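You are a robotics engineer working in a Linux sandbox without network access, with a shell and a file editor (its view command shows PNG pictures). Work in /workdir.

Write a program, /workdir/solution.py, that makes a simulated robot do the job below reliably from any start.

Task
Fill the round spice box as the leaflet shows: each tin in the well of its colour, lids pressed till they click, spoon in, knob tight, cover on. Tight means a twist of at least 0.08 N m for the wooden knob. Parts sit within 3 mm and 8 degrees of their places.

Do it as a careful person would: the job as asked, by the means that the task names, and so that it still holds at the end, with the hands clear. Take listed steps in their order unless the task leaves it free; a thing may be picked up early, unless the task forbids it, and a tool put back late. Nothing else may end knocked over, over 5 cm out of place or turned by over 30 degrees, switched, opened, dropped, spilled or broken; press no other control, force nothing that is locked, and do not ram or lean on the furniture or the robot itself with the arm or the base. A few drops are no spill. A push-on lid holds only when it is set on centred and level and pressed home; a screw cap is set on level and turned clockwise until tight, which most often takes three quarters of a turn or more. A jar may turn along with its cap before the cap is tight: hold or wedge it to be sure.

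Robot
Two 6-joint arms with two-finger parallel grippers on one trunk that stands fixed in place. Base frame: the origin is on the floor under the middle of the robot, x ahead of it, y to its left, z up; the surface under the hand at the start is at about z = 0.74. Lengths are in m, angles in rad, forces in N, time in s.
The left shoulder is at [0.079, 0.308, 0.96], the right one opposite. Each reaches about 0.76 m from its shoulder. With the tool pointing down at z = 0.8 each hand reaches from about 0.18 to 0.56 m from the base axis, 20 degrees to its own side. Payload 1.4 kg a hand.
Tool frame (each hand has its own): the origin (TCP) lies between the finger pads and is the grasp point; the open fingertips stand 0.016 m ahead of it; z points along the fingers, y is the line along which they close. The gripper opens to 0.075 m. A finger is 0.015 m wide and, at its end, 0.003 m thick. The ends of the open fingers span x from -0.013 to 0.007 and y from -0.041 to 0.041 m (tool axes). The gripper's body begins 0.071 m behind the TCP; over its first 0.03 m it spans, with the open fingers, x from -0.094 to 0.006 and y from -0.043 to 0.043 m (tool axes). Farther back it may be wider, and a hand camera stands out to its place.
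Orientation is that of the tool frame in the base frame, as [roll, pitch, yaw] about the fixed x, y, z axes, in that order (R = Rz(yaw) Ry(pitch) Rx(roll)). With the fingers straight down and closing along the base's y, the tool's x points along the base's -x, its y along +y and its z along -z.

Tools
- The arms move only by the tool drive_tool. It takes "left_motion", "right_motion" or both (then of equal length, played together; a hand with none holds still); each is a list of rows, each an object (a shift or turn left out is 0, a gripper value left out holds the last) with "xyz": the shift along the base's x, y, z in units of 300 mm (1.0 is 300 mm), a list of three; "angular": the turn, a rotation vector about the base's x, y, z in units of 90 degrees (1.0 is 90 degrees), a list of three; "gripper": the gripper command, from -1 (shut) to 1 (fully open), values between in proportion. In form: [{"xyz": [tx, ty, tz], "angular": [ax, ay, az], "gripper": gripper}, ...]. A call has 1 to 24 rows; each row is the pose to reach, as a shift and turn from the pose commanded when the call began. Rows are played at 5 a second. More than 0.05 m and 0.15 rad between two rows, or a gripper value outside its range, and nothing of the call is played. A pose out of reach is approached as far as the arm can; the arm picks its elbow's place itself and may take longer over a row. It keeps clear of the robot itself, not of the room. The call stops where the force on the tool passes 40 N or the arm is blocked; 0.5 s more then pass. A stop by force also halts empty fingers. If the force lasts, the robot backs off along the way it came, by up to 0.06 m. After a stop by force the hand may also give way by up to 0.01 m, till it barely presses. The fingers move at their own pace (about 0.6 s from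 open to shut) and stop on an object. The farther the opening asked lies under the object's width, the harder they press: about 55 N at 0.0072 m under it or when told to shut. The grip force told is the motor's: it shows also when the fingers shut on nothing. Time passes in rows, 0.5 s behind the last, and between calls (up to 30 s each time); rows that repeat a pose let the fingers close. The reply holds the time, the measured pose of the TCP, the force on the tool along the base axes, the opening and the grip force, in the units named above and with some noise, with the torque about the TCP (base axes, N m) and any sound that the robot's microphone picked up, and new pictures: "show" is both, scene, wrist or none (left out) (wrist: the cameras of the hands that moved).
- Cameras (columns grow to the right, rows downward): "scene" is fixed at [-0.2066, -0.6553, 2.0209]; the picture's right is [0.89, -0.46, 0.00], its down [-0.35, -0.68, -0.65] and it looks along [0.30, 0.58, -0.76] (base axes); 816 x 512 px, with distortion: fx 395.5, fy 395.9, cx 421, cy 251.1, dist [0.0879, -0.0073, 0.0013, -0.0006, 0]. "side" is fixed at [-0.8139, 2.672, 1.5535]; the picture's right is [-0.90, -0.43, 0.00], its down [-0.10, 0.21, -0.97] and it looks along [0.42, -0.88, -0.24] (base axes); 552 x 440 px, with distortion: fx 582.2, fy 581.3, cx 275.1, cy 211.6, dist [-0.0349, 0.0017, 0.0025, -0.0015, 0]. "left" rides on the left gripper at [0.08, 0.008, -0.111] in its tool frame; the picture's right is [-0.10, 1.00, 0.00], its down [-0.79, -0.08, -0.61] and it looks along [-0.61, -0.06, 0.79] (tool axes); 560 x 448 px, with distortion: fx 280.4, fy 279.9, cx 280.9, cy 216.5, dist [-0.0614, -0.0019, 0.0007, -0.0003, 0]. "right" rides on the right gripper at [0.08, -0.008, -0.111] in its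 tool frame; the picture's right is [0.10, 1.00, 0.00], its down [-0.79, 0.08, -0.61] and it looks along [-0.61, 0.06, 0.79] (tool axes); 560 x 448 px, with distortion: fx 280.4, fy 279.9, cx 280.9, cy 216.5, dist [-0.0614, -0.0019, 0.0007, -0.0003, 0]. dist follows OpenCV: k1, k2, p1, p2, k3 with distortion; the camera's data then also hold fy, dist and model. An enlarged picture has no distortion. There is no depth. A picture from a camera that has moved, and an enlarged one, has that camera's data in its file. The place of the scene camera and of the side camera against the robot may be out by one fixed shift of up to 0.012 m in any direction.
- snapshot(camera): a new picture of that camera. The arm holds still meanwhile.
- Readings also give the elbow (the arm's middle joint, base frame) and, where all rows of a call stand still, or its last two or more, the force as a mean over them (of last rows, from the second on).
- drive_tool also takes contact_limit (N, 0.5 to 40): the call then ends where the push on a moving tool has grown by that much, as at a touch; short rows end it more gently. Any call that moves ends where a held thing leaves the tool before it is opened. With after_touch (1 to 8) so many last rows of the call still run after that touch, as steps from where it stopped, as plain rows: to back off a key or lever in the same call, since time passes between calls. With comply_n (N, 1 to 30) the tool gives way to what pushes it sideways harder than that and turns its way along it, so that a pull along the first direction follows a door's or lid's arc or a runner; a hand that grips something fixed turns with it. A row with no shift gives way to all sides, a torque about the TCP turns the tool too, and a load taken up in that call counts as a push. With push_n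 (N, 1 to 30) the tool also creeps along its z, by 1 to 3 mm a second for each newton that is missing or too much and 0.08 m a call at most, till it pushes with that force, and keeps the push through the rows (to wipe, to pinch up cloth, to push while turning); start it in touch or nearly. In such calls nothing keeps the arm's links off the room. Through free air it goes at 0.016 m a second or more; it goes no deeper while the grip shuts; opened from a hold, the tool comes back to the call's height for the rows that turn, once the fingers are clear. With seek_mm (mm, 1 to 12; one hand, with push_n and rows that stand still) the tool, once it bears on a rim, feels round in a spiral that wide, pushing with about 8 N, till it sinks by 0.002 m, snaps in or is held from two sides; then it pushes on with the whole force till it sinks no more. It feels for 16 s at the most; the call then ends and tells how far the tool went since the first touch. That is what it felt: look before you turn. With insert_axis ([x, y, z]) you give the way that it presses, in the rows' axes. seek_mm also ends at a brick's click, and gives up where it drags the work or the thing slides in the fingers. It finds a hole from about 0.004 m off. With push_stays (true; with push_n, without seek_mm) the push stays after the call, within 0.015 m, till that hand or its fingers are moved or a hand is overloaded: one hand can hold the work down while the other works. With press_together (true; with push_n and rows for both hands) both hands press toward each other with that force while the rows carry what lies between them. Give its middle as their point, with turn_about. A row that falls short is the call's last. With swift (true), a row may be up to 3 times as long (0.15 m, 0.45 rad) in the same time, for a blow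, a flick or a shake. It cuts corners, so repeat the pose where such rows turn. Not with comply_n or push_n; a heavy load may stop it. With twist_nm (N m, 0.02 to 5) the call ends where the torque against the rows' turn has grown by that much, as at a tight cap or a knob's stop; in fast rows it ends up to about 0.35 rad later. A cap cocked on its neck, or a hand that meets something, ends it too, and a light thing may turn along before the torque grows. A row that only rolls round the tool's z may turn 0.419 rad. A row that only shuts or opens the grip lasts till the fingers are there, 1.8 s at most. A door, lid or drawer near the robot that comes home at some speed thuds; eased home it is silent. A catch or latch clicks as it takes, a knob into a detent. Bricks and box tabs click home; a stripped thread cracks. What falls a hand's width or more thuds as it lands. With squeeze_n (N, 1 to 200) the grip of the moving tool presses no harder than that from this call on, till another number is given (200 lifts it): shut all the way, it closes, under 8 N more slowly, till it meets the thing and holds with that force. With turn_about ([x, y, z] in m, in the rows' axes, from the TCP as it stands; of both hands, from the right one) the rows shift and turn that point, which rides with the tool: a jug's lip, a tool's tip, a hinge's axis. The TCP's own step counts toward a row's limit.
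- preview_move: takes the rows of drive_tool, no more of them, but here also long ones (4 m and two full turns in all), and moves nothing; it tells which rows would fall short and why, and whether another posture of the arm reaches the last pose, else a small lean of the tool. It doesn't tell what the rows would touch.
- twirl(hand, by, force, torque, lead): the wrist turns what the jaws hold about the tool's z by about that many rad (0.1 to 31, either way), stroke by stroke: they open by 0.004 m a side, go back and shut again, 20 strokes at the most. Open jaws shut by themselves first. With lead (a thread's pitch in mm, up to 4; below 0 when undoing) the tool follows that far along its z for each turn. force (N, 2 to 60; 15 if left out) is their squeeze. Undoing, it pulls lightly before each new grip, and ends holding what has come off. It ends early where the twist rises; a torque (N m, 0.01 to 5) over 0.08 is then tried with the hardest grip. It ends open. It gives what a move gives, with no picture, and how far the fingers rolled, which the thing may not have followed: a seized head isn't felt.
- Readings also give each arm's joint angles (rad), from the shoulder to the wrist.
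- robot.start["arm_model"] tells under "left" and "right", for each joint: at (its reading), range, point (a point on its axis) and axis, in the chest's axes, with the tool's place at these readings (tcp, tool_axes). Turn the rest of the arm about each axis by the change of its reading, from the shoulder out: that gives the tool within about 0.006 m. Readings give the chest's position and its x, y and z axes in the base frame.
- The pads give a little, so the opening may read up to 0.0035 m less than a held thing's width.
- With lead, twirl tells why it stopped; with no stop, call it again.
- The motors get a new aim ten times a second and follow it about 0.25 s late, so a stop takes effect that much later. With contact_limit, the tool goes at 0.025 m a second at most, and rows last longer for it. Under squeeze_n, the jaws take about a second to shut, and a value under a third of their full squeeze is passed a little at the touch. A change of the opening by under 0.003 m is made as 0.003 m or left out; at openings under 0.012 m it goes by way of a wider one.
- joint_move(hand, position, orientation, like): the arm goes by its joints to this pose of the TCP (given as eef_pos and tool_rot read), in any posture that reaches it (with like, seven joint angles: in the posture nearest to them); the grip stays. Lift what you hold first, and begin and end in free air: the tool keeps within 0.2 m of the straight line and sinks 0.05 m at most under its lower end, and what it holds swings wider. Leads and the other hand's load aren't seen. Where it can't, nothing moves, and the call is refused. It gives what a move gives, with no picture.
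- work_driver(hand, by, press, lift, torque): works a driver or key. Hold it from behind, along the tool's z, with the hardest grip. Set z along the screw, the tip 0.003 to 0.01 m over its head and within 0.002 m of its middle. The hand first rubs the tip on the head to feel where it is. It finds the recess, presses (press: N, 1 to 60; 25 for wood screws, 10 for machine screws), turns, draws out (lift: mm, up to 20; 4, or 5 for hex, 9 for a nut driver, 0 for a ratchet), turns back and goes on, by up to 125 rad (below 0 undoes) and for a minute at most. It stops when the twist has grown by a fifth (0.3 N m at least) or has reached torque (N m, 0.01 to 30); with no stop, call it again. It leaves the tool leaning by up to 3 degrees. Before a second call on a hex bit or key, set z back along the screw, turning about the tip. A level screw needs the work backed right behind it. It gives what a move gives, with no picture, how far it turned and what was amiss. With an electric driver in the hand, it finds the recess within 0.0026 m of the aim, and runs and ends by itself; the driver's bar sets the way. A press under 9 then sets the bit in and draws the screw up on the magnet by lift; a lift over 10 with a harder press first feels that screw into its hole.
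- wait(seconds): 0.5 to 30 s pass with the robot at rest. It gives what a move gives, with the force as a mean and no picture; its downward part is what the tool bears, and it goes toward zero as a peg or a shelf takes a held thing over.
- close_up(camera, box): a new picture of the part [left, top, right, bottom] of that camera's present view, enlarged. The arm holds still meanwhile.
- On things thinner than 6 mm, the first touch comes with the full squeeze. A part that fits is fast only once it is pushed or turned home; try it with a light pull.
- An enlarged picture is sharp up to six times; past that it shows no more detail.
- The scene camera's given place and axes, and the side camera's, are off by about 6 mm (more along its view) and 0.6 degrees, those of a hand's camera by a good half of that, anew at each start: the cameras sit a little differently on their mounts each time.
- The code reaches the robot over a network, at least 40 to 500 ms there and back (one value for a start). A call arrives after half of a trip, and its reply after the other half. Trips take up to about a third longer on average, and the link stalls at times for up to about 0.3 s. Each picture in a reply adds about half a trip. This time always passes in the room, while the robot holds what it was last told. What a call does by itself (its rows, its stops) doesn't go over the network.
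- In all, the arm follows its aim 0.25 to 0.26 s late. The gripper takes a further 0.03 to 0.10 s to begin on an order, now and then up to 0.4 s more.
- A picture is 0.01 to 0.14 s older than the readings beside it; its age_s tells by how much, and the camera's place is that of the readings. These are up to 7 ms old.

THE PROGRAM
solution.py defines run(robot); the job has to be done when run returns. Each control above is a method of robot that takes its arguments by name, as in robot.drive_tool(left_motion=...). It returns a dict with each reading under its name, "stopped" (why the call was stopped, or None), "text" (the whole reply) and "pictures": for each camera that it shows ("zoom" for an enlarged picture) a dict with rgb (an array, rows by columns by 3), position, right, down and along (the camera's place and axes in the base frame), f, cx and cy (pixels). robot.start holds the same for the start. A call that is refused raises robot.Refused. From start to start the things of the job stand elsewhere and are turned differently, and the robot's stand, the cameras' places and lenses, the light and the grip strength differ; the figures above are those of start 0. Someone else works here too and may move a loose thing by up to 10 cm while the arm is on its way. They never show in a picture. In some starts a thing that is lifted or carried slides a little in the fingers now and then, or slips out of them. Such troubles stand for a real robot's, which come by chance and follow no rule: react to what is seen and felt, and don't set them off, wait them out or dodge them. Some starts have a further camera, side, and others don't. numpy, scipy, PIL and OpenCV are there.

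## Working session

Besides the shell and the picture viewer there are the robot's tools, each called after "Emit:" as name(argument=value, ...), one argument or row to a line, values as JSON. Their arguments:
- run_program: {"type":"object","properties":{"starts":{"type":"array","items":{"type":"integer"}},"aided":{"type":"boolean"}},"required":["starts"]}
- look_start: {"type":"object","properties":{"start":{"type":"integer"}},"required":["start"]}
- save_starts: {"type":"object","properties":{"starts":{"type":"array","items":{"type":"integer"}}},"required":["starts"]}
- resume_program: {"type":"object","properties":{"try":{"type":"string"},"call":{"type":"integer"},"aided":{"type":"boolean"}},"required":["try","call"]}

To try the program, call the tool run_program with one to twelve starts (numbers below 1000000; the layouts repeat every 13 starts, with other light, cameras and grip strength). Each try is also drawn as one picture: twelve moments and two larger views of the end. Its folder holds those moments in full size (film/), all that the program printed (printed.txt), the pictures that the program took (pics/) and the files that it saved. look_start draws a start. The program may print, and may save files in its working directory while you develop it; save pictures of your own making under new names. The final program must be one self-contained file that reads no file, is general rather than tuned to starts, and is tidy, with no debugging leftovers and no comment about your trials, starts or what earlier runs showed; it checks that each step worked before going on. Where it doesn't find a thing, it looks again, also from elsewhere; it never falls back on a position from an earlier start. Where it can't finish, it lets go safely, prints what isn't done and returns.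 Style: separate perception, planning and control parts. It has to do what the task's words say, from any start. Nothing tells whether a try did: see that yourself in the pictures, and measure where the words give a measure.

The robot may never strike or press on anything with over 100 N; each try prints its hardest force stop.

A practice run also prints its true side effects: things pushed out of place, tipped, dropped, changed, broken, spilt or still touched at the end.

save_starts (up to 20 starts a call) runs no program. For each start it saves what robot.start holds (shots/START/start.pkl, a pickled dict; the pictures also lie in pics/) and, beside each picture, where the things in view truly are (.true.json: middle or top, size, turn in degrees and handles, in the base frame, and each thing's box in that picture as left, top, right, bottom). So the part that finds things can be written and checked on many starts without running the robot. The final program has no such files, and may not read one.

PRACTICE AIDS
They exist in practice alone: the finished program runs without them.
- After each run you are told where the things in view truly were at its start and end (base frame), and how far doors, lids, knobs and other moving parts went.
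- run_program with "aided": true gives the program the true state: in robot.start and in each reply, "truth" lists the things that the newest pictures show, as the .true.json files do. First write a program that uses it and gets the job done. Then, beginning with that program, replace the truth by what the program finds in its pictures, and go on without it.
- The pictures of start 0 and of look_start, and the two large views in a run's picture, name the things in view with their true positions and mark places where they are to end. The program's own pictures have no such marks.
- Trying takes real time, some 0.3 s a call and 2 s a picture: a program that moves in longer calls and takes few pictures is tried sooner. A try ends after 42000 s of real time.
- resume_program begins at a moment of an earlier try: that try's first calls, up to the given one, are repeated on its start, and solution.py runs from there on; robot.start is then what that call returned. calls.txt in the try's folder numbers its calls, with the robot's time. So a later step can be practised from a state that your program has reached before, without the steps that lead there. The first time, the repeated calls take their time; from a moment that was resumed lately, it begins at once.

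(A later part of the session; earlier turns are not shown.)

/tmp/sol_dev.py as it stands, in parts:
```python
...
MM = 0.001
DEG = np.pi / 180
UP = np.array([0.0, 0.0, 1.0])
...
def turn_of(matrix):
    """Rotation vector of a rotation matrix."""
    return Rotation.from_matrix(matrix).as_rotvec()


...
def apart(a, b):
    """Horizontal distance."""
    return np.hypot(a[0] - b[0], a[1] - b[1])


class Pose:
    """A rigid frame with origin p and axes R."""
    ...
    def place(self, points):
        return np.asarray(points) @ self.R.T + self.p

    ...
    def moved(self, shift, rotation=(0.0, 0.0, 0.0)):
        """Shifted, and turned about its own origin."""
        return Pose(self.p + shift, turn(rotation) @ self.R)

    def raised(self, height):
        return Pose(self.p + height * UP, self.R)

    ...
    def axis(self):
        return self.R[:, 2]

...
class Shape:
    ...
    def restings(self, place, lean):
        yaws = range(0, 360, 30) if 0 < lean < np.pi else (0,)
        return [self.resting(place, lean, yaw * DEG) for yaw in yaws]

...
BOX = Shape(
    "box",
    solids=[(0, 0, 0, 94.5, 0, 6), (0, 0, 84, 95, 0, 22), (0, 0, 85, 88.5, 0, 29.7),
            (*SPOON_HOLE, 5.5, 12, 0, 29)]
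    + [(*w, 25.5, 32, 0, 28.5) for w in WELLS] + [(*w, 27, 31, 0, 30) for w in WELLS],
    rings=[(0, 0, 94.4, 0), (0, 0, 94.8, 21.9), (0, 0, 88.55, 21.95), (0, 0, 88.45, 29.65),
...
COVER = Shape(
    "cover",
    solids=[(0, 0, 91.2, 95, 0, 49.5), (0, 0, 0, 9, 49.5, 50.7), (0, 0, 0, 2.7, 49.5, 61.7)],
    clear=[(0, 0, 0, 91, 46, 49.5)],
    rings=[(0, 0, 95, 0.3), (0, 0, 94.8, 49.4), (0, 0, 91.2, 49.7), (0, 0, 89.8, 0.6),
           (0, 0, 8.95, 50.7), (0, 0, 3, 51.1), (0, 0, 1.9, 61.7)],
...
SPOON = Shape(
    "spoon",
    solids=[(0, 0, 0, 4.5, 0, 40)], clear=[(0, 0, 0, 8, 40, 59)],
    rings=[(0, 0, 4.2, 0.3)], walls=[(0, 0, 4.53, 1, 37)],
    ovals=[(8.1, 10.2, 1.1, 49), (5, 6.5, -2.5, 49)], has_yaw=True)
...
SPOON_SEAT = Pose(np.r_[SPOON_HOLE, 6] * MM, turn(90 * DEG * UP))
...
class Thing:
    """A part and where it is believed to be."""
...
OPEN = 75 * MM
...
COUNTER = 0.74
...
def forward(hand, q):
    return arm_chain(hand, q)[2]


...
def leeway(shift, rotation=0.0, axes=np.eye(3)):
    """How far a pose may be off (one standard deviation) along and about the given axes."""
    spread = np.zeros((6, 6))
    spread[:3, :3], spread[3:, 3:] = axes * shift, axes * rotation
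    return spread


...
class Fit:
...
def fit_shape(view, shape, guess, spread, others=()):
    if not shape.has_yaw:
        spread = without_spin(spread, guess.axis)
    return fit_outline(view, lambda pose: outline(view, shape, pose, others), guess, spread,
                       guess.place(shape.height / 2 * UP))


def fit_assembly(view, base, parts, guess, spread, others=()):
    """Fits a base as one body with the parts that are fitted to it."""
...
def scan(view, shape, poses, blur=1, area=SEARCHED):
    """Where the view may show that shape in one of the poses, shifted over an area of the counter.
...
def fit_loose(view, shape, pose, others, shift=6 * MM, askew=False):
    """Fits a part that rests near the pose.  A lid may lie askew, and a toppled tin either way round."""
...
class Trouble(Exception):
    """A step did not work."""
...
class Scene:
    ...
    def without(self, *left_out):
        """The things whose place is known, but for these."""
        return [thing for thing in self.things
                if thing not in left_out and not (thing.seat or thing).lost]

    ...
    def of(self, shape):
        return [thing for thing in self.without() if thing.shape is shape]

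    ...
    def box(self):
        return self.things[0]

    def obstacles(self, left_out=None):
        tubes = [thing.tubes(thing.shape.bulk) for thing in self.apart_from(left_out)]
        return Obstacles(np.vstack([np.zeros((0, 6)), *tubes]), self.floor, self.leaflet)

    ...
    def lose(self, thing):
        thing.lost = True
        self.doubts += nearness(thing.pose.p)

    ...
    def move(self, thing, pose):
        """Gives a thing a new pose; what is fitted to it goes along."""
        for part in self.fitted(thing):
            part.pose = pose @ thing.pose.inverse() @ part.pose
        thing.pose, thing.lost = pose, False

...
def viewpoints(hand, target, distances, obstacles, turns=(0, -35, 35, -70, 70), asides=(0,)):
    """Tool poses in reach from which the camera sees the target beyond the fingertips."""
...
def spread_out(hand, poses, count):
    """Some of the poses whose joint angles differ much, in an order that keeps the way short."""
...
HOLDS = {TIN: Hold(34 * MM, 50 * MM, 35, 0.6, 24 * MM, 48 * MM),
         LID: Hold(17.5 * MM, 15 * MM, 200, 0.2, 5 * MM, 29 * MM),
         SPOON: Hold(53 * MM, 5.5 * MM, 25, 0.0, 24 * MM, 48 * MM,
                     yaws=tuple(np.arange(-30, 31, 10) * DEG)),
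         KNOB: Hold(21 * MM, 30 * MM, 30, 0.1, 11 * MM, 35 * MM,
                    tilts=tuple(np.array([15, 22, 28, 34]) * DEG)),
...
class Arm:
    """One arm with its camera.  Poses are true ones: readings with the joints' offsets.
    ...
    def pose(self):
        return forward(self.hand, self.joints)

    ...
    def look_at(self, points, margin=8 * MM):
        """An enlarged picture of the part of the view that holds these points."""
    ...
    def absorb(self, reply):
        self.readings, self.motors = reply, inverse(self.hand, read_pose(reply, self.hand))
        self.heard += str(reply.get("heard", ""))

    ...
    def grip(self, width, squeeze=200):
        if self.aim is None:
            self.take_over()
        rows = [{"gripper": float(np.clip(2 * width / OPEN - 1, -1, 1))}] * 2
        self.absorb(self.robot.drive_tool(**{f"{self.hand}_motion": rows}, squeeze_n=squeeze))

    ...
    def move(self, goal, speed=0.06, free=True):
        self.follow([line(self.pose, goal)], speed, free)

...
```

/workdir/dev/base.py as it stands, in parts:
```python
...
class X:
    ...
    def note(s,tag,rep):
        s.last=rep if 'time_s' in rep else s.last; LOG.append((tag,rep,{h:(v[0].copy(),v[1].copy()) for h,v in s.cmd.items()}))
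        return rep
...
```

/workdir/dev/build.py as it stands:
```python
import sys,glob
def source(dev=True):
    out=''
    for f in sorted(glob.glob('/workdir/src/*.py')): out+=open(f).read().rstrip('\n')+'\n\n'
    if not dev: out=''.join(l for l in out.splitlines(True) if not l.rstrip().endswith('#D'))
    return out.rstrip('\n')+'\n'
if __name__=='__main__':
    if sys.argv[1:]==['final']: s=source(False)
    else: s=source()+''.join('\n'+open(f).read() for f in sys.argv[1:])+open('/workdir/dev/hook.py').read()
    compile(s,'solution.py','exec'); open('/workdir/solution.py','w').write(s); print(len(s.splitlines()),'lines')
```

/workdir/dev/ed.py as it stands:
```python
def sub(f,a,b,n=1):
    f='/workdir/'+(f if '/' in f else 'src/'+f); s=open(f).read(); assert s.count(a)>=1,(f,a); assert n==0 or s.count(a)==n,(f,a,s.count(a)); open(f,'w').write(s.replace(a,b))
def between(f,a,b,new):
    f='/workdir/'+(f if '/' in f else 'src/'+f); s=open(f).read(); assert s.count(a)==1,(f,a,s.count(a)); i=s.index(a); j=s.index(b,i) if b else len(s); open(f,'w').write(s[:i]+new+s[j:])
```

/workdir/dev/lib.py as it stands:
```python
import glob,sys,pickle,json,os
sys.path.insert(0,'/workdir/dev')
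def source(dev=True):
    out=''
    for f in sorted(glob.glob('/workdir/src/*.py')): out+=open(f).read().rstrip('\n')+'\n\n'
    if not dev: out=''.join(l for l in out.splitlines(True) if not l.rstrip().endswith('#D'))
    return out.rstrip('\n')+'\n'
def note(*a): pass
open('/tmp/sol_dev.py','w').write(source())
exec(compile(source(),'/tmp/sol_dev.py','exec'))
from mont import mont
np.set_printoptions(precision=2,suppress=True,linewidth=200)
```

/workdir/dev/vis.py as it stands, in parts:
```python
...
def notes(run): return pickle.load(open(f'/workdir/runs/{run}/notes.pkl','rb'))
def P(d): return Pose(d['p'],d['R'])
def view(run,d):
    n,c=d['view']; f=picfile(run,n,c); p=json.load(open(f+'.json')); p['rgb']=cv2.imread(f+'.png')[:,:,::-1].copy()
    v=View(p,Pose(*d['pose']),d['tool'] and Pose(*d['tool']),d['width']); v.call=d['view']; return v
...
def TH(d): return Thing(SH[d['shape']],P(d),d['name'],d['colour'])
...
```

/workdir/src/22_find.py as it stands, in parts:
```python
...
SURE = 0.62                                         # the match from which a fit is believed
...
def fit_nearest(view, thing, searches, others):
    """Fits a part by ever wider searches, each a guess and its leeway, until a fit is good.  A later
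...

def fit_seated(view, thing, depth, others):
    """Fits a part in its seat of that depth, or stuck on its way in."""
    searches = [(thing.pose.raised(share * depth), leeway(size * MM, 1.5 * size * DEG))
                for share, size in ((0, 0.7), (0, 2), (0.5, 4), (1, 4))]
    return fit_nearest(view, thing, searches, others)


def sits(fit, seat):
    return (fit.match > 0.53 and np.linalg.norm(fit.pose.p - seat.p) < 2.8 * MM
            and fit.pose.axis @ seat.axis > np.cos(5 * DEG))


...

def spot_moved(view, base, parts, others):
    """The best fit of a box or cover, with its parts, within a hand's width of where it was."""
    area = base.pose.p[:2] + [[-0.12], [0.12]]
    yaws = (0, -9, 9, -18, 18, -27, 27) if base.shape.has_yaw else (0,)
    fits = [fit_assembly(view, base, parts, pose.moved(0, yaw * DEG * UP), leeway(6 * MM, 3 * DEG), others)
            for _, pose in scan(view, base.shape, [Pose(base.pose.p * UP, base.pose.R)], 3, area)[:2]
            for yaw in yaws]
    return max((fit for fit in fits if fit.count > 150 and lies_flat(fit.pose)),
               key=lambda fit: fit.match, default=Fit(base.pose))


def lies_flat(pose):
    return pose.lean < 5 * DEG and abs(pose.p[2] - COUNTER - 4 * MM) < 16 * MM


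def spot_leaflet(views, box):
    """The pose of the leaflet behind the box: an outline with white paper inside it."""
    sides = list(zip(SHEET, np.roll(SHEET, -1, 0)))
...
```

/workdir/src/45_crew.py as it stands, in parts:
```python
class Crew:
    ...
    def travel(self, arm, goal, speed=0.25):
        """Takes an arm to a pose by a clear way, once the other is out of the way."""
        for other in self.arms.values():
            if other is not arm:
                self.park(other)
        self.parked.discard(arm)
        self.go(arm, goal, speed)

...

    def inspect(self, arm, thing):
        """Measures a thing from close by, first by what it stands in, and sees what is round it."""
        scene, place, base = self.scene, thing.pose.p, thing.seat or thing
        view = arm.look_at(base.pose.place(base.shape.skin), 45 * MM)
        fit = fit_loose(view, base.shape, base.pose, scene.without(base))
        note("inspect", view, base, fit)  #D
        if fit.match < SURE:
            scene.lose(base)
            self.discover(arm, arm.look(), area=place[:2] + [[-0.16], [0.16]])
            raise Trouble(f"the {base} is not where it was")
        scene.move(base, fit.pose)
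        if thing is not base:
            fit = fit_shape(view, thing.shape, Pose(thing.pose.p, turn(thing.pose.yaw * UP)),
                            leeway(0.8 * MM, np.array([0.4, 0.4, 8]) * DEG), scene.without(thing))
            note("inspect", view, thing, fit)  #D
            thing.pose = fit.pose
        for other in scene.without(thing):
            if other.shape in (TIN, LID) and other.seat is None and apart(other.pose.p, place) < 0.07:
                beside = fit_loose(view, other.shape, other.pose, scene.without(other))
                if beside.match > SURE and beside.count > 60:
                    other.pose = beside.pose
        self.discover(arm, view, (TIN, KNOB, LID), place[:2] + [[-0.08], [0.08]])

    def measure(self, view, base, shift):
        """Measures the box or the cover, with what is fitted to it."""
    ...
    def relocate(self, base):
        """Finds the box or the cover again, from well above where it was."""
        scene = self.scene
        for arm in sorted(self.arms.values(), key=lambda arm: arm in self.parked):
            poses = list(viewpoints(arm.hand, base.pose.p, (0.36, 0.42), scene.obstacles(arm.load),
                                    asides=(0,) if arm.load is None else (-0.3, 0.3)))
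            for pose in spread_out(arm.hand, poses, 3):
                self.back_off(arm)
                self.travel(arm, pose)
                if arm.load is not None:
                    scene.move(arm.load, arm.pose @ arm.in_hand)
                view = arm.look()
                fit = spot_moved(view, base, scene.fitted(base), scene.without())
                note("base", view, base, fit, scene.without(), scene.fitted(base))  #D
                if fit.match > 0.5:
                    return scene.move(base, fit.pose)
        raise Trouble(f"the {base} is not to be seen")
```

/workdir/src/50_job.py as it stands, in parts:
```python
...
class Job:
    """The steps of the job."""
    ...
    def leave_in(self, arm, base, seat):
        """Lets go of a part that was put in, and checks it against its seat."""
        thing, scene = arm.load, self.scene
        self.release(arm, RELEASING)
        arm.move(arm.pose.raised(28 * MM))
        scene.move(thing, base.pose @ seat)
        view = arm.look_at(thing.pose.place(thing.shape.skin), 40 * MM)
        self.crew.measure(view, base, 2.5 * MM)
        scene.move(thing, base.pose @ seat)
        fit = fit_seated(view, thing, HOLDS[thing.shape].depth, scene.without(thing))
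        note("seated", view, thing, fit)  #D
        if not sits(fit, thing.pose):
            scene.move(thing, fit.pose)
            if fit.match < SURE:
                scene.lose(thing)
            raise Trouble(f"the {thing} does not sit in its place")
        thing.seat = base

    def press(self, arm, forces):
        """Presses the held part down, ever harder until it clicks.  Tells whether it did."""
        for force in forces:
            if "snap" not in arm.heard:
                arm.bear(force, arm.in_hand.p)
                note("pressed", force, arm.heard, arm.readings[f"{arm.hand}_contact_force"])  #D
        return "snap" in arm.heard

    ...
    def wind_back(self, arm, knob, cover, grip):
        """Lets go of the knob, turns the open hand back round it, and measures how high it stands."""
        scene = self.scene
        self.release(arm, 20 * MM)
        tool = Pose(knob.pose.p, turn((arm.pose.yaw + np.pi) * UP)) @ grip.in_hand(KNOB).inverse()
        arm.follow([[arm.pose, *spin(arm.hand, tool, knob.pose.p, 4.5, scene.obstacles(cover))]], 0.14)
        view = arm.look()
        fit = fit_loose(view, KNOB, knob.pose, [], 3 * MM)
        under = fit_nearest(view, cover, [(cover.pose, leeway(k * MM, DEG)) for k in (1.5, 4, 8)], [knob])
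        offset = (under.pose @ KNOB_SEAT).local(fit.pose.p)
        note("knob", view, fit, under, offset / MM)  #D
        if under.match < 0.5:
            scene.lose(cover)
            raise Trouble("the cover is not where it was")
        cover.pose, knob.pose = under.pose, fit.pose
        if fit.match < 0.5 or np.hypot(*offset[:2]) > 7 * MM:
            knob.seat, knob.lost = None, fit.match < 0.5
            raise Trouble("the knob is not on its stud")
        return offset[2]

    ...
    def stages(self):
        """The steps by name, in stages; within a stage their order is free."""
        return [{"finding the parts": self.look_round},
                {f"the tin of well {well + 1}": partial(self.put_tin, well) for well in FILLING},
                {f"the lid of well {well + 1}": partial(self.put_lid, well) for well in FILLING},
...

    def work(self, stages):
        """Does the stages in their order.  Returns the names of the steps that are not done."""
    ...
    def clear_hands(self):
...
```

View /workdir/v/a.png

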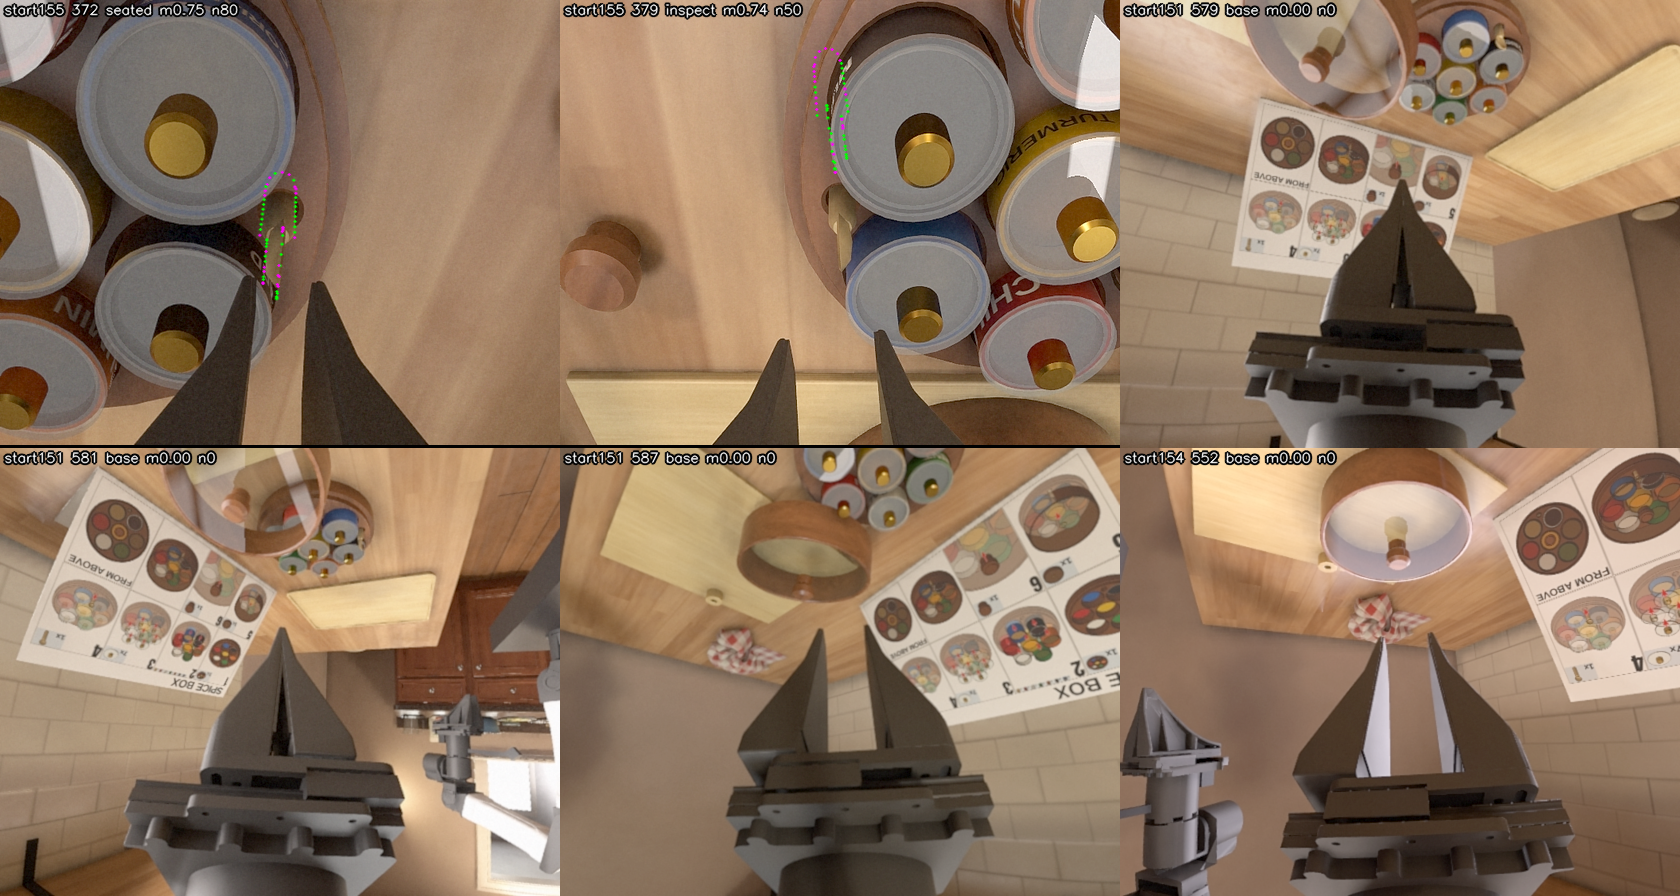

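```bash
cd /workdir && cat > /tmp/c.py <<'EOF'
import sys; sys.path.insert(0,'/workdir/dev')
from vis import *
np.set_printoptions(precision=2,suppress=True,linewidth=220)
A=[];B=[]
for run in sorted(os.listdir('/workdir/runs')):
    if run<'028' or not os.path.exists(f'/workdir/runs/{run}/notes.pkl'): continue
    k=0
    for n in notes(run):
        if n[1]=='base': b=n
        if n[1]=='seated' and n[3]['shape'] in('spoon','lid'):
            k+=1
            if k<5: continue
            v=view(run,n[2]); seat=P(b[4])@SPOON_SEAT; others=[TH(t) for t in b[6]]+[Thing(BOX,P(b[4]))]
            f=fit_shape(v,SPOON,seat,leeway(0.4*MM,np.array([0.7,0.7,3])*DEG),others)
            if f.count>30: (A if n[3]['shape']=='spoon' else B).append((f.match,np.linalg.norm(f.pose.p-seat.p)/MM,np.arccos(f.pose.axis@seat.axis)/DEG,f.count))
A,B=np.array(A),np.array(B)
print(np.sort(A[:,0]),A.max(0)); print(np.sort(B[:,0]))
EOF
python /tmp/c.py
```

```text
[0.42 0.46 0.53 0.56 0.57 0.59 0.63 0.63 0.64 0.64 0.64 0.65 0.66 0.67 0.67 0.67 0.68 0.68 0.68 0.69 0.69 0.7  0.71 0.71 0.73 0.75 0.77 0.82 0.84] [ 0.84  0.95  1.63 74.  ]
[0.21 0.21 0.22 0.23 0.24 0.24 0.25 0.25 0.26 0.26 0.27 0.27 0.27 0.28 0.29 0.29 0.29 0.3  0.31 0.31 0.31 0.32 0.32 0.32 0.33 0.33 0.33 0.33 0.33 0.34 0.34 0.34 0.34 0.35 0.35 0.36 0.36 0.36 0.37 0.37 0.37 0.37 0.38
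 0.38 0.38 0.38 0.38 0.39 0.41 0.42 0.42 0.42 0.42 0.43 0.44 0.44 0.46 0.48 0.48 0.48 0.54 0.57]
```

```bash
cd /workdir && cat > /tmp/c2.py <<'EOF'
import sys,time; sys.path.insert(0,'/workdir/dev')
from vis import *
np.set_printoptions(precision=0,suppress=True,linewidth=220)
for run in ('033_start151','033_start154'):
    for n in [n for n in notes(run) if n[1]=='base' and n[3]['shape']=='cover' and n[4]['match']==0][:6]:
        v=view(run,n[2]); others=[TH(t) for t in n[5]]; area=n[3]['p'][:2]+[[-0.12],[0.12]]; t=time.time()
        fits=[fit_loose(v,COVER,pose,others,10*MM,askew=True) for lean,rise in product((0,8,16),(3,30,60)) for _,pose in scan(v,COVER,COVER.restings((COUNTER+rise*MM)*UP,lean*DEG),3,area)[:1]]
        fits.sort(key=lambda f:-f.match*(f.count>150))
        print(run[9:],n[0],'%.0fs'%(time.time()-t),*['%.2f %d %s %.0f;'%(f.match,f.count,f.pose.p/MM,f.pose.lean/DEG) for f in fits[::2]])
EOF
python /tmp/c2.py
```

```text
151 579 3s 0.69 209 [ 532. -141.  770.] 14; 0.68 208 [ 532. -141.  770.] 14; 0.64 207 [ 537. -138.  765.] 13; 0.45 230 [ 516. -162.  797.] 6; 0.35 251 [493.   4. 776.] 11;
151 581 3s 0.61 191 [ 538. -134.  759.] 13; 0.60 198 [ 532. -142.  770.] 14; 0.59 194 [ 532. -143.  765.] 17; 0.39 251 [ 500. -121.  792.] 15; 0.31 277 [ 485. -127.  823.] 14;
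151 583 3s 0.68 228 [ 534. -142.  767.] 14; 0.68 229 [ 534. -142.  767.] 14; 0.68 228 [ 534. -142.  767.] 14; 0.38 246 [ 479. -109.  789.] 7; 0.36 266 [ 478. -104.  813.] 16;
151 587 3s 0.75 230 [ 533. -141.  769.] 13; 0.74 229 [ 533. -141.  769.] 13; 0.73 229 [ 533. -141.  769.] 13; 0.73 229 [ 533. -141.  769.] 13; 0.36 293 [488. -60. 828.] 11;
151 589 3s 0.80 192 [ 532. -141.  767.] 13; 0.79 191 [ 532. -141.  767.] 13; 0.76 194 [ 531. -137.  770.] 14; 0.75 191 [ 532. -144.  765.] 13; 0.39 215 [531. -53. 820.] 20;
151 591 3s 0.66 228 [ 533. -141.  770.] 13; 0.65 228 [ 533. -141.  770.] 13; 0.65 228 [ 532. -141.  770.] 13; 0.65 227 [ 533. -141.  770.] 13; 0.38 276 [442. -97. 816.] 5;
154 538 3s 0.63 225 [ 481. -289.  739.] 1; 0.62 225 [ 480. -289.  740.] 1; 0.62 225 [ 481. -289.  739.] 1; 0.60 224 [ 479. -289.  741.] 1; 0.37 263 [ 430. -273.  808.] 13;
154 540 3s 0.56 227 [ 480. -290.  742.] 0; 0.56 227 [ 480. -291.  742.] 0; 0.40 205 [ 454. -313.  754.] 11; 0.37 203 [ 431. -339.  775.] 16; 0.33 254 [ 362. -164.  835.] 17;
154 542 3s 0.62 234 [ 479. -290.  746.] 0; 0.60 233 [ 479. -290.  746.] 0; 0.46 234 [ 454. -275.  756.] 9; 0.41 243 [ 384. -249.  807.] 11; 0.34 263 [ 400. -257.  805.] 8;
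154 546 3s 0.75 254 [ 481. -292.  751.] 1; 0.74 254 [ 481. -291.  751.] 1; 0.57 232 [ 466. -261.  762.] 11; 0.44 289 [ 458. -229.  792.] 7; 0.37 320 [ 404. -236.  828.] 12;
154 548 3s 0.75 234 [ 483. -290.  752.] 0; 0.75 234 [ 483. -290.  752.] 1; 0.54 237 [ 466. -263.  763.] 9; 0.50 245 [ 460. -248.  774.] 9; 0.38 265 [ 427. -243.  808.] 6;
154 552 3s 0.77 256 [ 479. -293.  752.] 1; 0.76 255 [ 479. -293.  752.] 1; 0.51 241 [ 453. -263.  765.] 12; 0.45 291 [ 455. -227.  794.] 7; 0.37 330 [ 398. -232.  832.] 12;
```

```bash
cd /workdir && cat > /tmp/e4.py <<'EOF'
import sys; sys.path.insert(0,'/workdir/dev')
from ed import *
f='22_find.py'
between(f,'def spot_moved(','def lies_flat(','''def spot_moved(view, base, parts, others):
    """The best fit of a box or cover within a hand's width of where it was.  The cover may have fallen
    onto something."""
    area = base.pose.p[:2] + [[-0.12], [0.12]]
    if base.shape is COVER:
        fits = [fit_loose(view, COVER, pose, others, 10 * MM, askew=True)
                for lean, rise in product((0, 8, 16), (3, 30, 60)) for _, pose in
                scan(view, COVER, COVER.restings((COUNTER + rise * MM) * UP, lean * DEG), 3, area)[:1]]
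    else:
        fits = [fit_assembly(view, base, parts, pose.moved(0, yaw * DEG * UP), leeway(6 * MM, 3 * DEG), others)
                for _, pose in scan(view, BOX, [Pose(base.pose.p * UP, base.pose.R)], 3, area)[:2]
                for yaw in range(-27, 28, 9)]
    return max((fit for fit in fits if fit.count > 150 and (base.shape is COVER or lies_flat(fit.pose))),
               key=lambda fit: fit.match, default=Fit(base.pose))


''')
between(f,'def fit_seated(','def sits(','''def fit_seated(view, thing, depth, others):
    """Fits a part in its seat of that depth, or stuck on its way in.  The spoon is too loose to stick."""
    if thing.shape is SPOON:
        return fit_shape(view, SPOON, thing.pose, leeway(0.4 * MM, np.array([0.7, 0.7, 3]) * DEG), others)
    searches = [(thing.pose.raised(share * depth), leeway(size * MM, 1.5 * size * DEG))
                for share, size in ((0, 0.7), (0, 2), (0.5, 4), (1, 4))]
    return fit_nearest(view, thing, searches, others)


''')
f='45_crew.py'
sub(f,'''            poses = list(viewpoints(arm.hand, base.pose.p, (0.36, 0.42), scene.obstacles(arm.load),''','''            poses = list(viewpoints(arm.hand, place, (0.36, 0.42), scene.obstacles(arm.load),''')
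sub(f,'''        scene = self.scene
        for arm in sorted(self.arms.values(), key=lambda arm: arm in self.parked):''','''        scene, place = self.scene, np.r_[base.pose.p[:2], COUNTER]
        for arm in sorted(self.arms.values(), key=lambda arm: arm in self.parked):''')
sub(f,'''    def inspect(self''','''    def views_of(self, arm, thing):
        """Yields close views of a thing: from where the arm is, then from elsewhere."""
        points = thing.pose.place(thing.shape.skin)
        yield arm.look_at(points, 40 * MM)
        poses = list(viewpoints(arm.hand, thing.middle, (0.25, 0.29), self.scene.obstacles()))
        for pose in spread_out(arm.hand, poses, 3):
            self.travel(arm, pose)
            yield arm.look_at(points, 40 * MM)

    def inspect(self''')
f='50_job.py'
between(f,'''        view = arm.look_at(thing.pose.place(thing.shape.skin), 40 * MM)
        self.crew.measure(view, base, 2.5 * MM)''','    def press(','''        for view in self.crew.views_of(arm, thing):
            self.crew.measure(view, base, 3 * MM)
            scene.move(thing, base.pose @ seat)
            fit = fit_seated(view, thing, HOLDS[thing.shape].depth, scene.without(thing))
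            note("seated", view, thing, fit)  #D
            if sits(fit, thing.pose):
                thing.seat = base
                return
        scene.move(thing, fit.pose)
        if fit.match < SURE:
            scene.lose(thing)
        raise Trouble(f"the {thing} does not sit in its place")

''')
EOF
python /tmp/e4.py && cat > dev/x_cover.py <<'EOF'
def experiment(robot):
    job=Job(robot); job.patience=60; st=job.stages(); scene=job.scene
    rng=np.random.default_rng(int(abs(robot.start['left_eef_pos'][0])*1e5)); dropped=Counter()
    send=Arm.send
    def sending(self,aims,**o):
        t=self.load
        if t is not None and t.shape is COVER and len(aims)>8 and dropped[t]<3 and apart(self.pose.p,forward(self.hand,aims[-1]).p)>0.04:
            dropped[t]+=1; origin=forward(self.hand,self.aim); way=rng.uniform(0.02,0.13)
            k=min(21,len(aims)-3,next((k for k,a in enumerate(aims) if apart(forward(self.hand,a).p,origin.p)>way),99))
            rows=[{"xyz": ((p.p-origin.p)/0.3).tolist(),"angular":(turn_of(p.R@origin.R.T)/(np.pi/2)).tolist()} for a in aims[:k+2] for p in [forward(self.hand,a)]]
            rows[k-1]['gripper']=2*(HOLDS[t.shape].width+0.008)/OPEN-1
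            self.absorb(self.robot.drive_tool(**{f"{self.hand}_motion":rows})); self.aim=aims[k+1].copy()
            self.grip(0); self.aim=None
            raise Trouble(f'TEST drop row {k} call {CALLS[0]}')
        send(self,aims,**o)
    Arm.send=sending
    def probe():
        arm=job.crew.arms['right']; out=[]
        for v in job.crew.views_of(arm,Thing(SPOON,scene.box.pose@SPOON_SEAT)):
            if out:
                job.crew.measure(v,scene.box,3*MM); t=Thing(SPOON,scene.box.pose@SPOON_SEAT)
                f=fit_seated(v,t,0,scene.without(*scene.of(SPOON))); note('seated',v,t,f); out.append('%.2f/%d'%(f.match,f.count))
            else: out.append('spoon')
        print(*out)
    print(job.work(st[:3])); probe(); print(job.work(st[3:4])); probe(); print(job.work(st[4:])); job.clear_hands()
EOF
python dev/build.py dev/x_cover.py
```

```text
2332 lines
```

Emit:
run_program(
  starts=[156,157,159,165,168,171],
)

```text
start 156: the program ran to its end; ended at 1270 s after 611 calls; force stops 0; side effects: none; picture: runs/034_start156/film.png
truly, at the start (base frame, m): round spice box middle [0.454, -0.008, 0.755], turned -90.0 degrees; turmeric tin middle [0.458, 0.417, 0.765], turned -90.0 degrees; chili tin middle [0.293, 0.616, 0.761], turned -34.0 degrees; salt tin middle [0.438, 0.545, 0.761], turned 90.0 degrees; mint tin middle [0.264, -0.065, 0.761], turned -48.0 degrees; cumin tin middle [0.636, 0.578, 0.761], turned 43.0 degrees; mustard tin middle [0.458, 0.335, 0.765], turned -90.0 degrees; coriander tin middle [0.63, 0.299, 0.761], turned 61.0 degrees; spice spoon middle [0.439, -0.38, 0.777], turned -90.0 degrees; glazed box cover middle [0.479, -0.245, 0.779], turned -90.0 degrees; clear lid middle [0.557, 0.422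, 0.755], turned -6.0 degrees; clear lid middle [0.381, 0.143, 0.751], turned 83.0 degrees; clear lid middle [0.381, 0.252, 0.755], turned 54.0 degrees; clear lid middle [0.539, 0.273, 0.755], turned 6.0 degrees; clear lid middle [0.286, 0.241, 0.755], turned -2.0 degrees; clear lid middle [0.37, -0.533, 0.751], turned 69.0 degrees
truly, at the end (base frame, m): round spice box middle [0.454, -0.008, 0.755], turned -90.0 degrees; turmeric tin middle [0.454, -0.008, 0.767], turned -152.0 degrees; chili tin middle [0.453, -0.066, 0.767], turned 167.0 degrees; salt tin middle [0.504, -0.038, 0.767], turned 7.0 degrees; mint tin middle [0.505, 0.021, 0.767], turned -81.0 degrees; cumin tin middle [0.454, 0.05, 0.767], turned -48.0 degrees; mustard tin middle [0.404, 0.021, 0.767], turned -90.0 degrees; coriander tin middle [0.403, -0.036, 0.767], turned 30.0 degrees; spice spoon middle [0.379, -0.008, 0.775], turned -91.0 degrees; glazed box cover middle [0.454, -0.008, 0.793], turned -168.0 degrees; clear lid middle [0.404, 0.021, 0.794], turned -56.0 degrees; clear lid middle [0.454, -0.008, 0.794], turned 71.0 degrees; clear lid middle [0.505, 0.021, 0.794], turned 35.0 degrees; clear lid middle [0.504, -0.038, 0.794], turned -37.0 degrees; clear lid middle [0.454, 0.05, 0.794], turned 11.0 degrees; clear lid middle [0.403, -0.036, 0.794], turned 150.0 degrees
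[]
spoon 0.44/74 0.22/62 0.20/63
[]
spoon 0.71/74 0.65/63 0.71/62
Trouble: the cover is not where it was.
Trouble: the cover is not where it was.
Trouble: the cover is not where it was.
Trouble: TEST drop row 7 call 557.
Trouble: TEST drop row 5 call 570.
Trouble: TEST drop row 6 call 583.
[]
calls 611 real s 1702 cpu 177

start 157: the program ran to its end; ended at 1198 s after 592 calls; force stops 0; side effects: none; picture: runs/034_start157/film.png
truly, at the start (base frame, m): round spice box middle [0.391, -0.058, 0.755], turned -95.0 degrees; turmeric tin middle [0.408, 0.367, 0.765], turned -90.0 degrees; chili tin middle [0.564, 0.211, 0.761], turned 37.0 degrees; salt tin middle [0.31, 0.52, 0.761], turned -6.0 degrees; mint tin middle [0.565, 0.317, 0.761], turned 80.0 degrees; cumin tin middle [0.486, 0.285, 0.765], turned -90.0 degrees; mustard tin middle [0.408, 0.285, 0.765], turned -90.0 degrees; coriander tin middle [0.336, 0.19, 0.765], turned -101.0 degrees; spice spoon middle [0.389, -0.43, 0.777], turned -90.0 degrees; glazed box cover middle [0.429, -0.295, 0.779], turned -90.0 degrees; clear lid middle [0.327, 0.378, 0.755], turned -173.0 degrees; clear lid middle [0.181, 0.298, 0.753], turned 114.0 degrees; clear lid middle [0.238, 0.085, 0.751], turned 5.0 degrees; clear lid middle [0.558, 0.482, 0.751], turned 74.0 degrees; clear lid middle [0.24, 0.182, 0.755], turned 155.0 degrees; clear lid middle [0.26, -0.366, 0.759], turned 12.0 degrees
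truly, at the end (base frame, m): round spice box middle [0.391, -0.056, 0.755], turned -95.0 degrees; turmeric tin middle [0.392, -0.056, 0.767], turned -143.0 degrees; chili tin middle [0.386, -0.113, 0.767], turned -67.0 degrees; salt tin middle [0.44, -0.088, 0.767], turned -98.0 degrees; mint tin middle [0.444, -0.032, 0.767], turned 65.0 degrees; cumin tin middle [0.396, 0.001, 0.767], turned -158.0 degrees; mustard tin middle [0.344, -0.023, 0.767], turned -104.0 degrees; coriander tin middle [0.339, -0.081, 0.767], turned 124.0 degrees; spice spoon middle [0.317, -0.05, 0.775], turned -95.0 degrees; glazed box cover middle [0.392, -0.055, 0.793], turned -161.0 degrees; clear lid middle [0.386, -0.113, 0.794], turned 112.0 degrees; clear lid middle [0.396, 0.001, 0.794], turned 158.0 degrees; clear lid middle [0.392, -0.056, 0.794], turned 38.0 degrees; clear lid middle [0.339, -0.081, 0.794], turned 2.0 degrees; clear lid middle [0.444, -0.032, 0.794], turned 110.0 degrees; clear lid middle [0.44, -0.088, 0.794], turned 60.0 degrees
[]
spoon 0.43/72 0.16/50 0.31/63
[]
spoon 0.76/74 0.69/50 0.66/63
Trouble: TEST drop row 6 call 536.
Trouble: TEST drop row 3 call 549.
Trouble: TEST drop row 4 call 562.
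[]
calls 592 real s 1668 cpu 197

start 159: the program ran to its end; ended at 1191 s after 608 calls; force stops 0; side effects: none; picture: runs/034_start159/film.png
truly, at the start (base frame, m): round spice box middle [0.448, -0.088, 0.755], turned -97.0 degrees; turmeric tin middle [0.458, 0.267, 0.765], turned -90.0 degrees; chili tin middle [0.649, 0.243, 0.761], turned 134.0 degrees; salt tin middle [0.522, 0.27, 0.765], turned -177.0 degrees; mint tin middle [0.382, 0.377, 0.761], turned 137.0 degrees; cumin tin middle [0.536, 0.185, 0.765], turned -90.0 degrees; mustard tin middle [0.458, 0.185, 0.765], turned -90.0 degrees; coriander tin middle [0.554, 0.109, 0.765], turned 9.0 degrees; spice spoon middle [0.443, -0.528, 0.777], turned -89.0 degrees; glazed box cover middle [0.481, -0.393, 0.779], turned -89.0 degrees; clear lid middle [0.382, 0.226, 0.755], turned -86.0 degrees; clear lid middle [0.229, 0.284, 0.751], turned -87.0 degrees; clear lid middle [0.511, 0.408, 0.751], turned -138.0 degrees; clear lid middle [0.258, -0.086, 0.751], turned -25.0 degrees; clear lid middle [0.257, 0.015, 0.751], turned -176.0 degrees; clear lid middle [0.259, -0.323, 0.759], turned -33.0 degrees
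truly, at the end (base frame, m): round spice box middle [0.45, -0.088, 0.755], turned -96.0 degrees; turmeric tin middle [0.449, -0.089, 0.767], turned -136.0 degrees; chili tin middle [0.443, -0.146, 0.767], turned 99.0 degrees; salt tin middle [0.496, -0.123, 0.767], turned 116.0 degrees; mint tin middle [0.502, -0.065, 0.767], turned 110.0 degrees; cumin tin middle [0.455, -0.031, 0.767], turned -148.0 degrees; mustard tin middle [0.402, -0.054, 0.767], turned -86.0 degrees; coriander tin middle [0.397, -0.112, 0.767], turned -6.0 degrees; spice spoon middle [0.375, -0.081, 0.775], turned -96.0 degrees; glazed box cover middle [0.45, -0.088, 0.793], turned -167.0 degrees; clear lid middle [0.455, -0.031, 0.794], turned -113.0 degrees; clear lid middle [0.443, -0.146, 0.794], turned -166.0 degrees; clear lid middle [0.397, -0.112, 0.794], turned 166.0 degrees; clear lid middle [0.449, -0.089, 0.794], turned -63.0 degrees; clear lid middle [0.502, -0.065, 0.794], turned 135.0 degrees; clear lid middle [0.496, -0.123, 0.794], turned -55.0 degrees
[]
spoon 0.44/72 0.15/52 0.23/63
[]
spoon 0.61/73 0.75/52 0.64/63
Trouble: TEST drop row 4 call 551.
Trouble: TEST drop row 5 call 564.
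Trouble: TEST drop row 5 call 578.
[]
calls 608 real s 1629 cpu 184

start 165: the program ran to its end; ended at 1211 s after 611 calls; force stops 0; side effects: none; picture: runs/034_start165/film.png
truly, at the start (base frame, m): round spice box middle [0.482, 0.093, 0.755], turned -93.0 degrees; turmeric tin middle [0.508, 0.467, 0.765], turned -90.0 degrees; chili tin middle [0.654, 0.575, 0.761], turned -132.0 degrees; salt tin middle [0.58, 0.414, 0.765], turned -113.0 degrees; mint tin middle [0.421, 0.471, 0.765], turned -8.0 degrees; cumin tin middle [0.736, 0.34, 0.761], turned -4.0 degrees; mustard tin middle [0.508, 0.385, 0.765], turned -90.0 degrees; coriander tin middle [0.6, 0.284, 0.765], turned 27.0 degrees; spice spoon middle [0.489, -0.33, 0.777], turned -90.0 degrees; glazed box cover middle [0.483, -0.156, 0.779], turned 170.0 degrees; clear lid middle [0.393, 0.315, 0.755], turned -18.0 degrees; clear lid middle [0.509, 0.295, 0.755], turned 116.0 degrees; clear lid middle [0.504, 0.58, 0.751], turned 12.0 degrees; clear lid middle [0.352, 0.385, 0.755], turned -90.0 degrees; clear lid middle [0.33, 0.224, 0.751], turned -76.0 degrees; clear lid middle [0.305, -0.233, 0.759], turned 24.0 degrees
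truly, at the end (base frame, m): round spice box middle [0.482, 0.093, 0.755], turned -93.0 degrees; turmeric tin middle [0.481, 0.092, 0.767], turned -133.0 degrees; chili tin middle [0.479, 0.034, 0.767], turned 97.0 degrees; salt tin middle [0.53, 0.061, 0.767], turned -175.0 degrees; mint tin middle [0.533, 0.119, 0.767], turned -49.0 degrees; cumin tin middle [0.484, 0.151, 0.767], turned -47.0 degrees; mustard tin middle [0.433, 0.124, 0.767], turned -99.0 degrees; coriander tin middle [0.43, 0.067, 0.767], turned -3.0 degrees; spice spoon middle [0.407, 0.097, 0.775], turned -95.0 degrees; glazed box cover middle [0.482, 0.093, 0.793], turned 89.0 degrees; clear lid middle [0.484, 0.151, 0.794], turned -39.0 degrees; clear lid middle [0.533, 0.119, 0.794], turned 94.0 degrees; clear lid middle [0.43, 0.067, 0.794], turned -48.0 degrees; clear lid middle [0.479, 0.034, 0.794], turned -142.0 degrees; clear lid middle [0.53, 0.061, 0.794], turned -87.0 degrees; clear lid middle [0.433, 0.124, 0.794], turned 73.0 degrees
[]
spoon 0.45/68 0.19/63 0.16/50
[]
spoon 0.74/68 0.74/63 0.69/50
Trouble: TEST drop row 6 call 545.
Trouble: TEST drop row 5 call 560.
Trouble: TEST drop row 6 call 573.
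[]
calls 611 real s 1683 cpu 144

start 168: the program ran to its end; ended at 1314 s after 588 calls; force stops 0; side effects: none; picture: runs/034_start168/film.png
truly, at the start (base frame, m): round spice box middle [0.415, -0.099, 0.755], turned -84.0 degrees; turmeric tin middle [0.408, 0.317, 0.765], turned -90.0 degrees; chili tin middle [0.33, 0.317, 0.765], turned -90.0 degrees; salt tin middle [0.486, 0.24, 0.765], turned -74.0 degrees; mint tin middle [0.619, 0.424, 0.761], turned -161.0 degrees; cumin tin middle [0.425, 0.438, 0.761], turned 14.0 degrees; mustard tin middle [0.408, 0.235, 0.765], turned -90.0 degrees; coriander tin middle [0.368, 0.158, 0.765], turned 61.0 degrees; spice spoon middle [0.388, -0.461, 0.777], turned -90.0 degrees; glazed box cover middle [0.427, -0.326, 0.779], turned -90.0 degrees; clear lid middle [0.324, 0.478, 0.751], turned -134.0 degrees; clear lid middle [0.309, 0.048, 0.751], turned 0.0 degrees; clear lid middle [0.239, 0.223, 0.755], turned 80.0 degrees; clear lid middle [0.221, 0.031, 0.751], turned -61.0 degrees; clear lid middle [0.323, 0.234, 0.755], turned -171.0 degrees; clear lid middle [0.331, -0.504, 0.756], turned 112.0 degrees
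truly, at the end (base frame, m): round spice box middle [0.415, -0.099, 0.755], turned -84.0 degrees; turmeric tin middle [0.415, -0.099, 0.767], turned -145.0 degrees; chili tin middle [0.421, -0.156, 0.767], turned 117.0 degrees; salt tin middle [0.468, -0.122, 0.767], turned -102.0 degrees; mint tin middle [0.461, -0.065, 0.767], turned -173.0 degrees; cumin tin middle [0.408, -0.041, 0.767], turned -61.0 degrees; mustard tin middle [0.361, -0.075, 0.767], turned 127.0 degrees; coriander tin middle [0.367, -0.132, 0.767], turned 38.0 degrees; spice spoon middle [0.34, -0.107, 0.775], turned -85.0 degrees; glazed box cover middle [0.415, -0.098, 0.793], turned 171.0 degrees; clear lid middle [0.367, -0.132, 0.794], turned 133.0 degrees; clear lid middle [0.415, -0.099, 0.794], turned -24.0 degrees; clear lid middle [0.408, -0.041, 0.794], turned 39.0 degrees; clear lid middle [0.461, -0.065, 0.794], turned -174.0 degrees; clear lid middle [0.468, -0.122, 0.794], turned 150.0 degrees; clear lid middle [0.421, -0.156, 0.794], turned 168.0 degrees
[]
spoon 0.34/73 0.19/64 0.42/54
[]
spoon 0.74/74 0.80/63 0.60/56
Trouble: TEST drop row 7 call 532.
Trouble: TEST drop row 4 call 545.
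Trouble: TEST drop row 3 call 558.
[]
calls 588 real s 1769 cpu 135

start 171: the program ran to its end; ended at 1294 s after 684 calls; force stops 0; side effects: none; picture: runs/034_start171/film.png
truly, at the start (base frame, m): round spice box middle [0.531, -0.094, 0.755], turned -113.0 degrees; turmeric tin middle [0.558, 0.317, 0.765], turned -90.0 degrees; chili tin middle [0.473, 0.249, 0.765], turned 98.0 degrees; salt tin middle [0.601, 0.397, 0.761], turned -24.0 degrees; mint tin middle [0.558, 0.153, 0.765], turned -90.0 degrees; cumin tin middle [0.434, 0.463, 0.761], turned 145.0 degrees; mustard tin middle [0.558, 0.235, 0.765], turned -90.0 degrees; coriander tin middle [0.638, 0.177, 0.765], turned 22.0 degrees; glazed box cover middle [0.579, -0.345, 0.779], turned -90.0 degrees; clear lid middle [0.387, 0.335, 0.755], turned -67.0 degrees; clear lid middle [0.352, -0.124, 0.751], turned -84.0 degrees; clear lid middle [0.351, -0.015, 0.751], turned 26.0 degrees; clear lid middle [0.331, 0.199, 0.753], turned -167.0 degrees; clear lid middle [0.482, 0.158, 0.755], turned 109.0 degrees; clear lid middle [0.364, -0.337, 0.759], turned 130.0 degrees; clear lid middle [0.376, -0.518, 0.757], turned -113.0 degrees
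truly, at the end (base frame, m): round spice box middle [0.531, -0.094, 0.755], turned -113.0 degrees; turmeric tin middle [0.531, -0.094, 0.767], turned -129.0 degrees; chili tin middle [0.508, -0.148, 0.767], turned 77.0 degrees; salt tin middle [0.566, -0.141, 0.767], turned -26.0 degrees; mint tin middle [0.588, -0.087, 0.767], turned -123.0 degrees; cumin tin middle [0.554, -0.041, 0.767], turned 63.0 degrees; mustard tin middle [0.496, -0.047, 0.767], turned -101.0 degrees; coriander tin middle [0.473, -0.101, 0.767], turned -20.0 degrees; spice spoon middle [0.461, -0.065, 0.775], turned -114.0 degrees; glazed box cover middle [0.531, -0.094, 0.793], turned -159.0 degrees; clear lid middle [0.473, -0.101, 0.794], turned -119.0 degrees; clear lid middle [0.531, -0.094, 0.794], turned -85.0 degrees; clear lid middle [0.588, -0.087, 0.794], turned 2.0 degrees; clear lid middle [0.508, -0.148, 0.794], turned 149.0 degrees; clear lid middle [0.566, -0.141, 0.794], turned 74.0 degrees; clear lid middle [0.554, -0.041, 0.794], turned 167.0 degrees
Trouble: the lid is not where it was.
[]
spoon 0.46/75 0.13/50 0.29/62
[]
spoon 0.72/73 0.75/63 0.68/62
Trouble: the right arm stopped: out of reach.
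Trouble: TEST drop row 6 call 623.
Trouble: TEST drop row 6 call 639.
Trouble: TEST drop row 4 call 652.
[]
calls 684 real s 1798 cpu 181
```

```bash
cd /workdir && python dev/build.py && python dev/log.py 034_start156 400 552 plan,trouble,knob,inspect | cut -c1-110 | tail -32; python - <<'EOF'
import sys; sys.path.insert(0,'/workdir/dev')
from vis import *
for n in notes('034_start171'):
    if n[1]=='stopped': print(n[0],[l for l in n[4].split('\n') if 'reach' in l or 'right_joint' in l])
EOF
```

```text
2306 lines
404 plan knob [ 279.  -459.3  740.2] right 15 None
407 inspect knob m 0.90 n 140 d [-2.2  1.6 -1.7] lean [-0.6  0.4]
427 knob 0.81 0.69 [-0.2  0.8  5.6]
436 knob 0.81 0.73 [-0.3  0.8  4.9]
445 knob 0.80 0.70 [-0.3  0.7  4.3]
454 knob 0.83 0.70 [-0.5  1.   3.5]
463 knob 0.85 0.70 [-0.4  0.9  3. ]
472 knob 0.83 0.62 [1.9 1.1 4.7]
481 knob 0.80 0.62 [1.9 1.1 4. ]
490 knob 0.82 0.61 [2.2 0.7 3.6]
499 knob 0.84 0.60 [2.  1.1 2.8]
508 knob 0.88 0.71 [-0.4  0.9 -0.1]
517 knob 0.81 0.70 [-0.2  0.8 -0.2]
518 plan cover [ 466.8 -247.5  747. ] right 15 None
521 inspect cover m 0.57 n 293 d [ 3.3 -3.7 -3.4] lean [0.5 0.4]
524 trouble the cover is not where it was
529 plan cover [ 470.8 -248.   743.6] right 22 None
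531 inspect cover m 0.60 n 275 d [-1.  -2.  -0.7] lean [ 1.6 -0.9]
534 trouble the cover is not where it was
539 plan cover [ 473.9 -249.6  740.6] right 28 None
541 inspect cover m 0.57 n 285 d [-3.8  0.1  2.5] lean [ 0.6 -0.2]
544 trouble the cover is not where it was
550 plan cover [ 469.1 -248.9  746.8] right 34 None
552 inspect cover m 0.76 n 299 d [-2.   1.  -0.6] lean [-0.2  0.1]
610 ['right_joint angles: [-0.122, 1.197, 0.0, 0.492, 1.532, 1.194, -1.662]', 'right hand out of reach, approached as far as the arm can: row 1 (row 1: joint 4 at its end (1 is at the shoulder); short by 0.009 m and 0.035 rad)']
```

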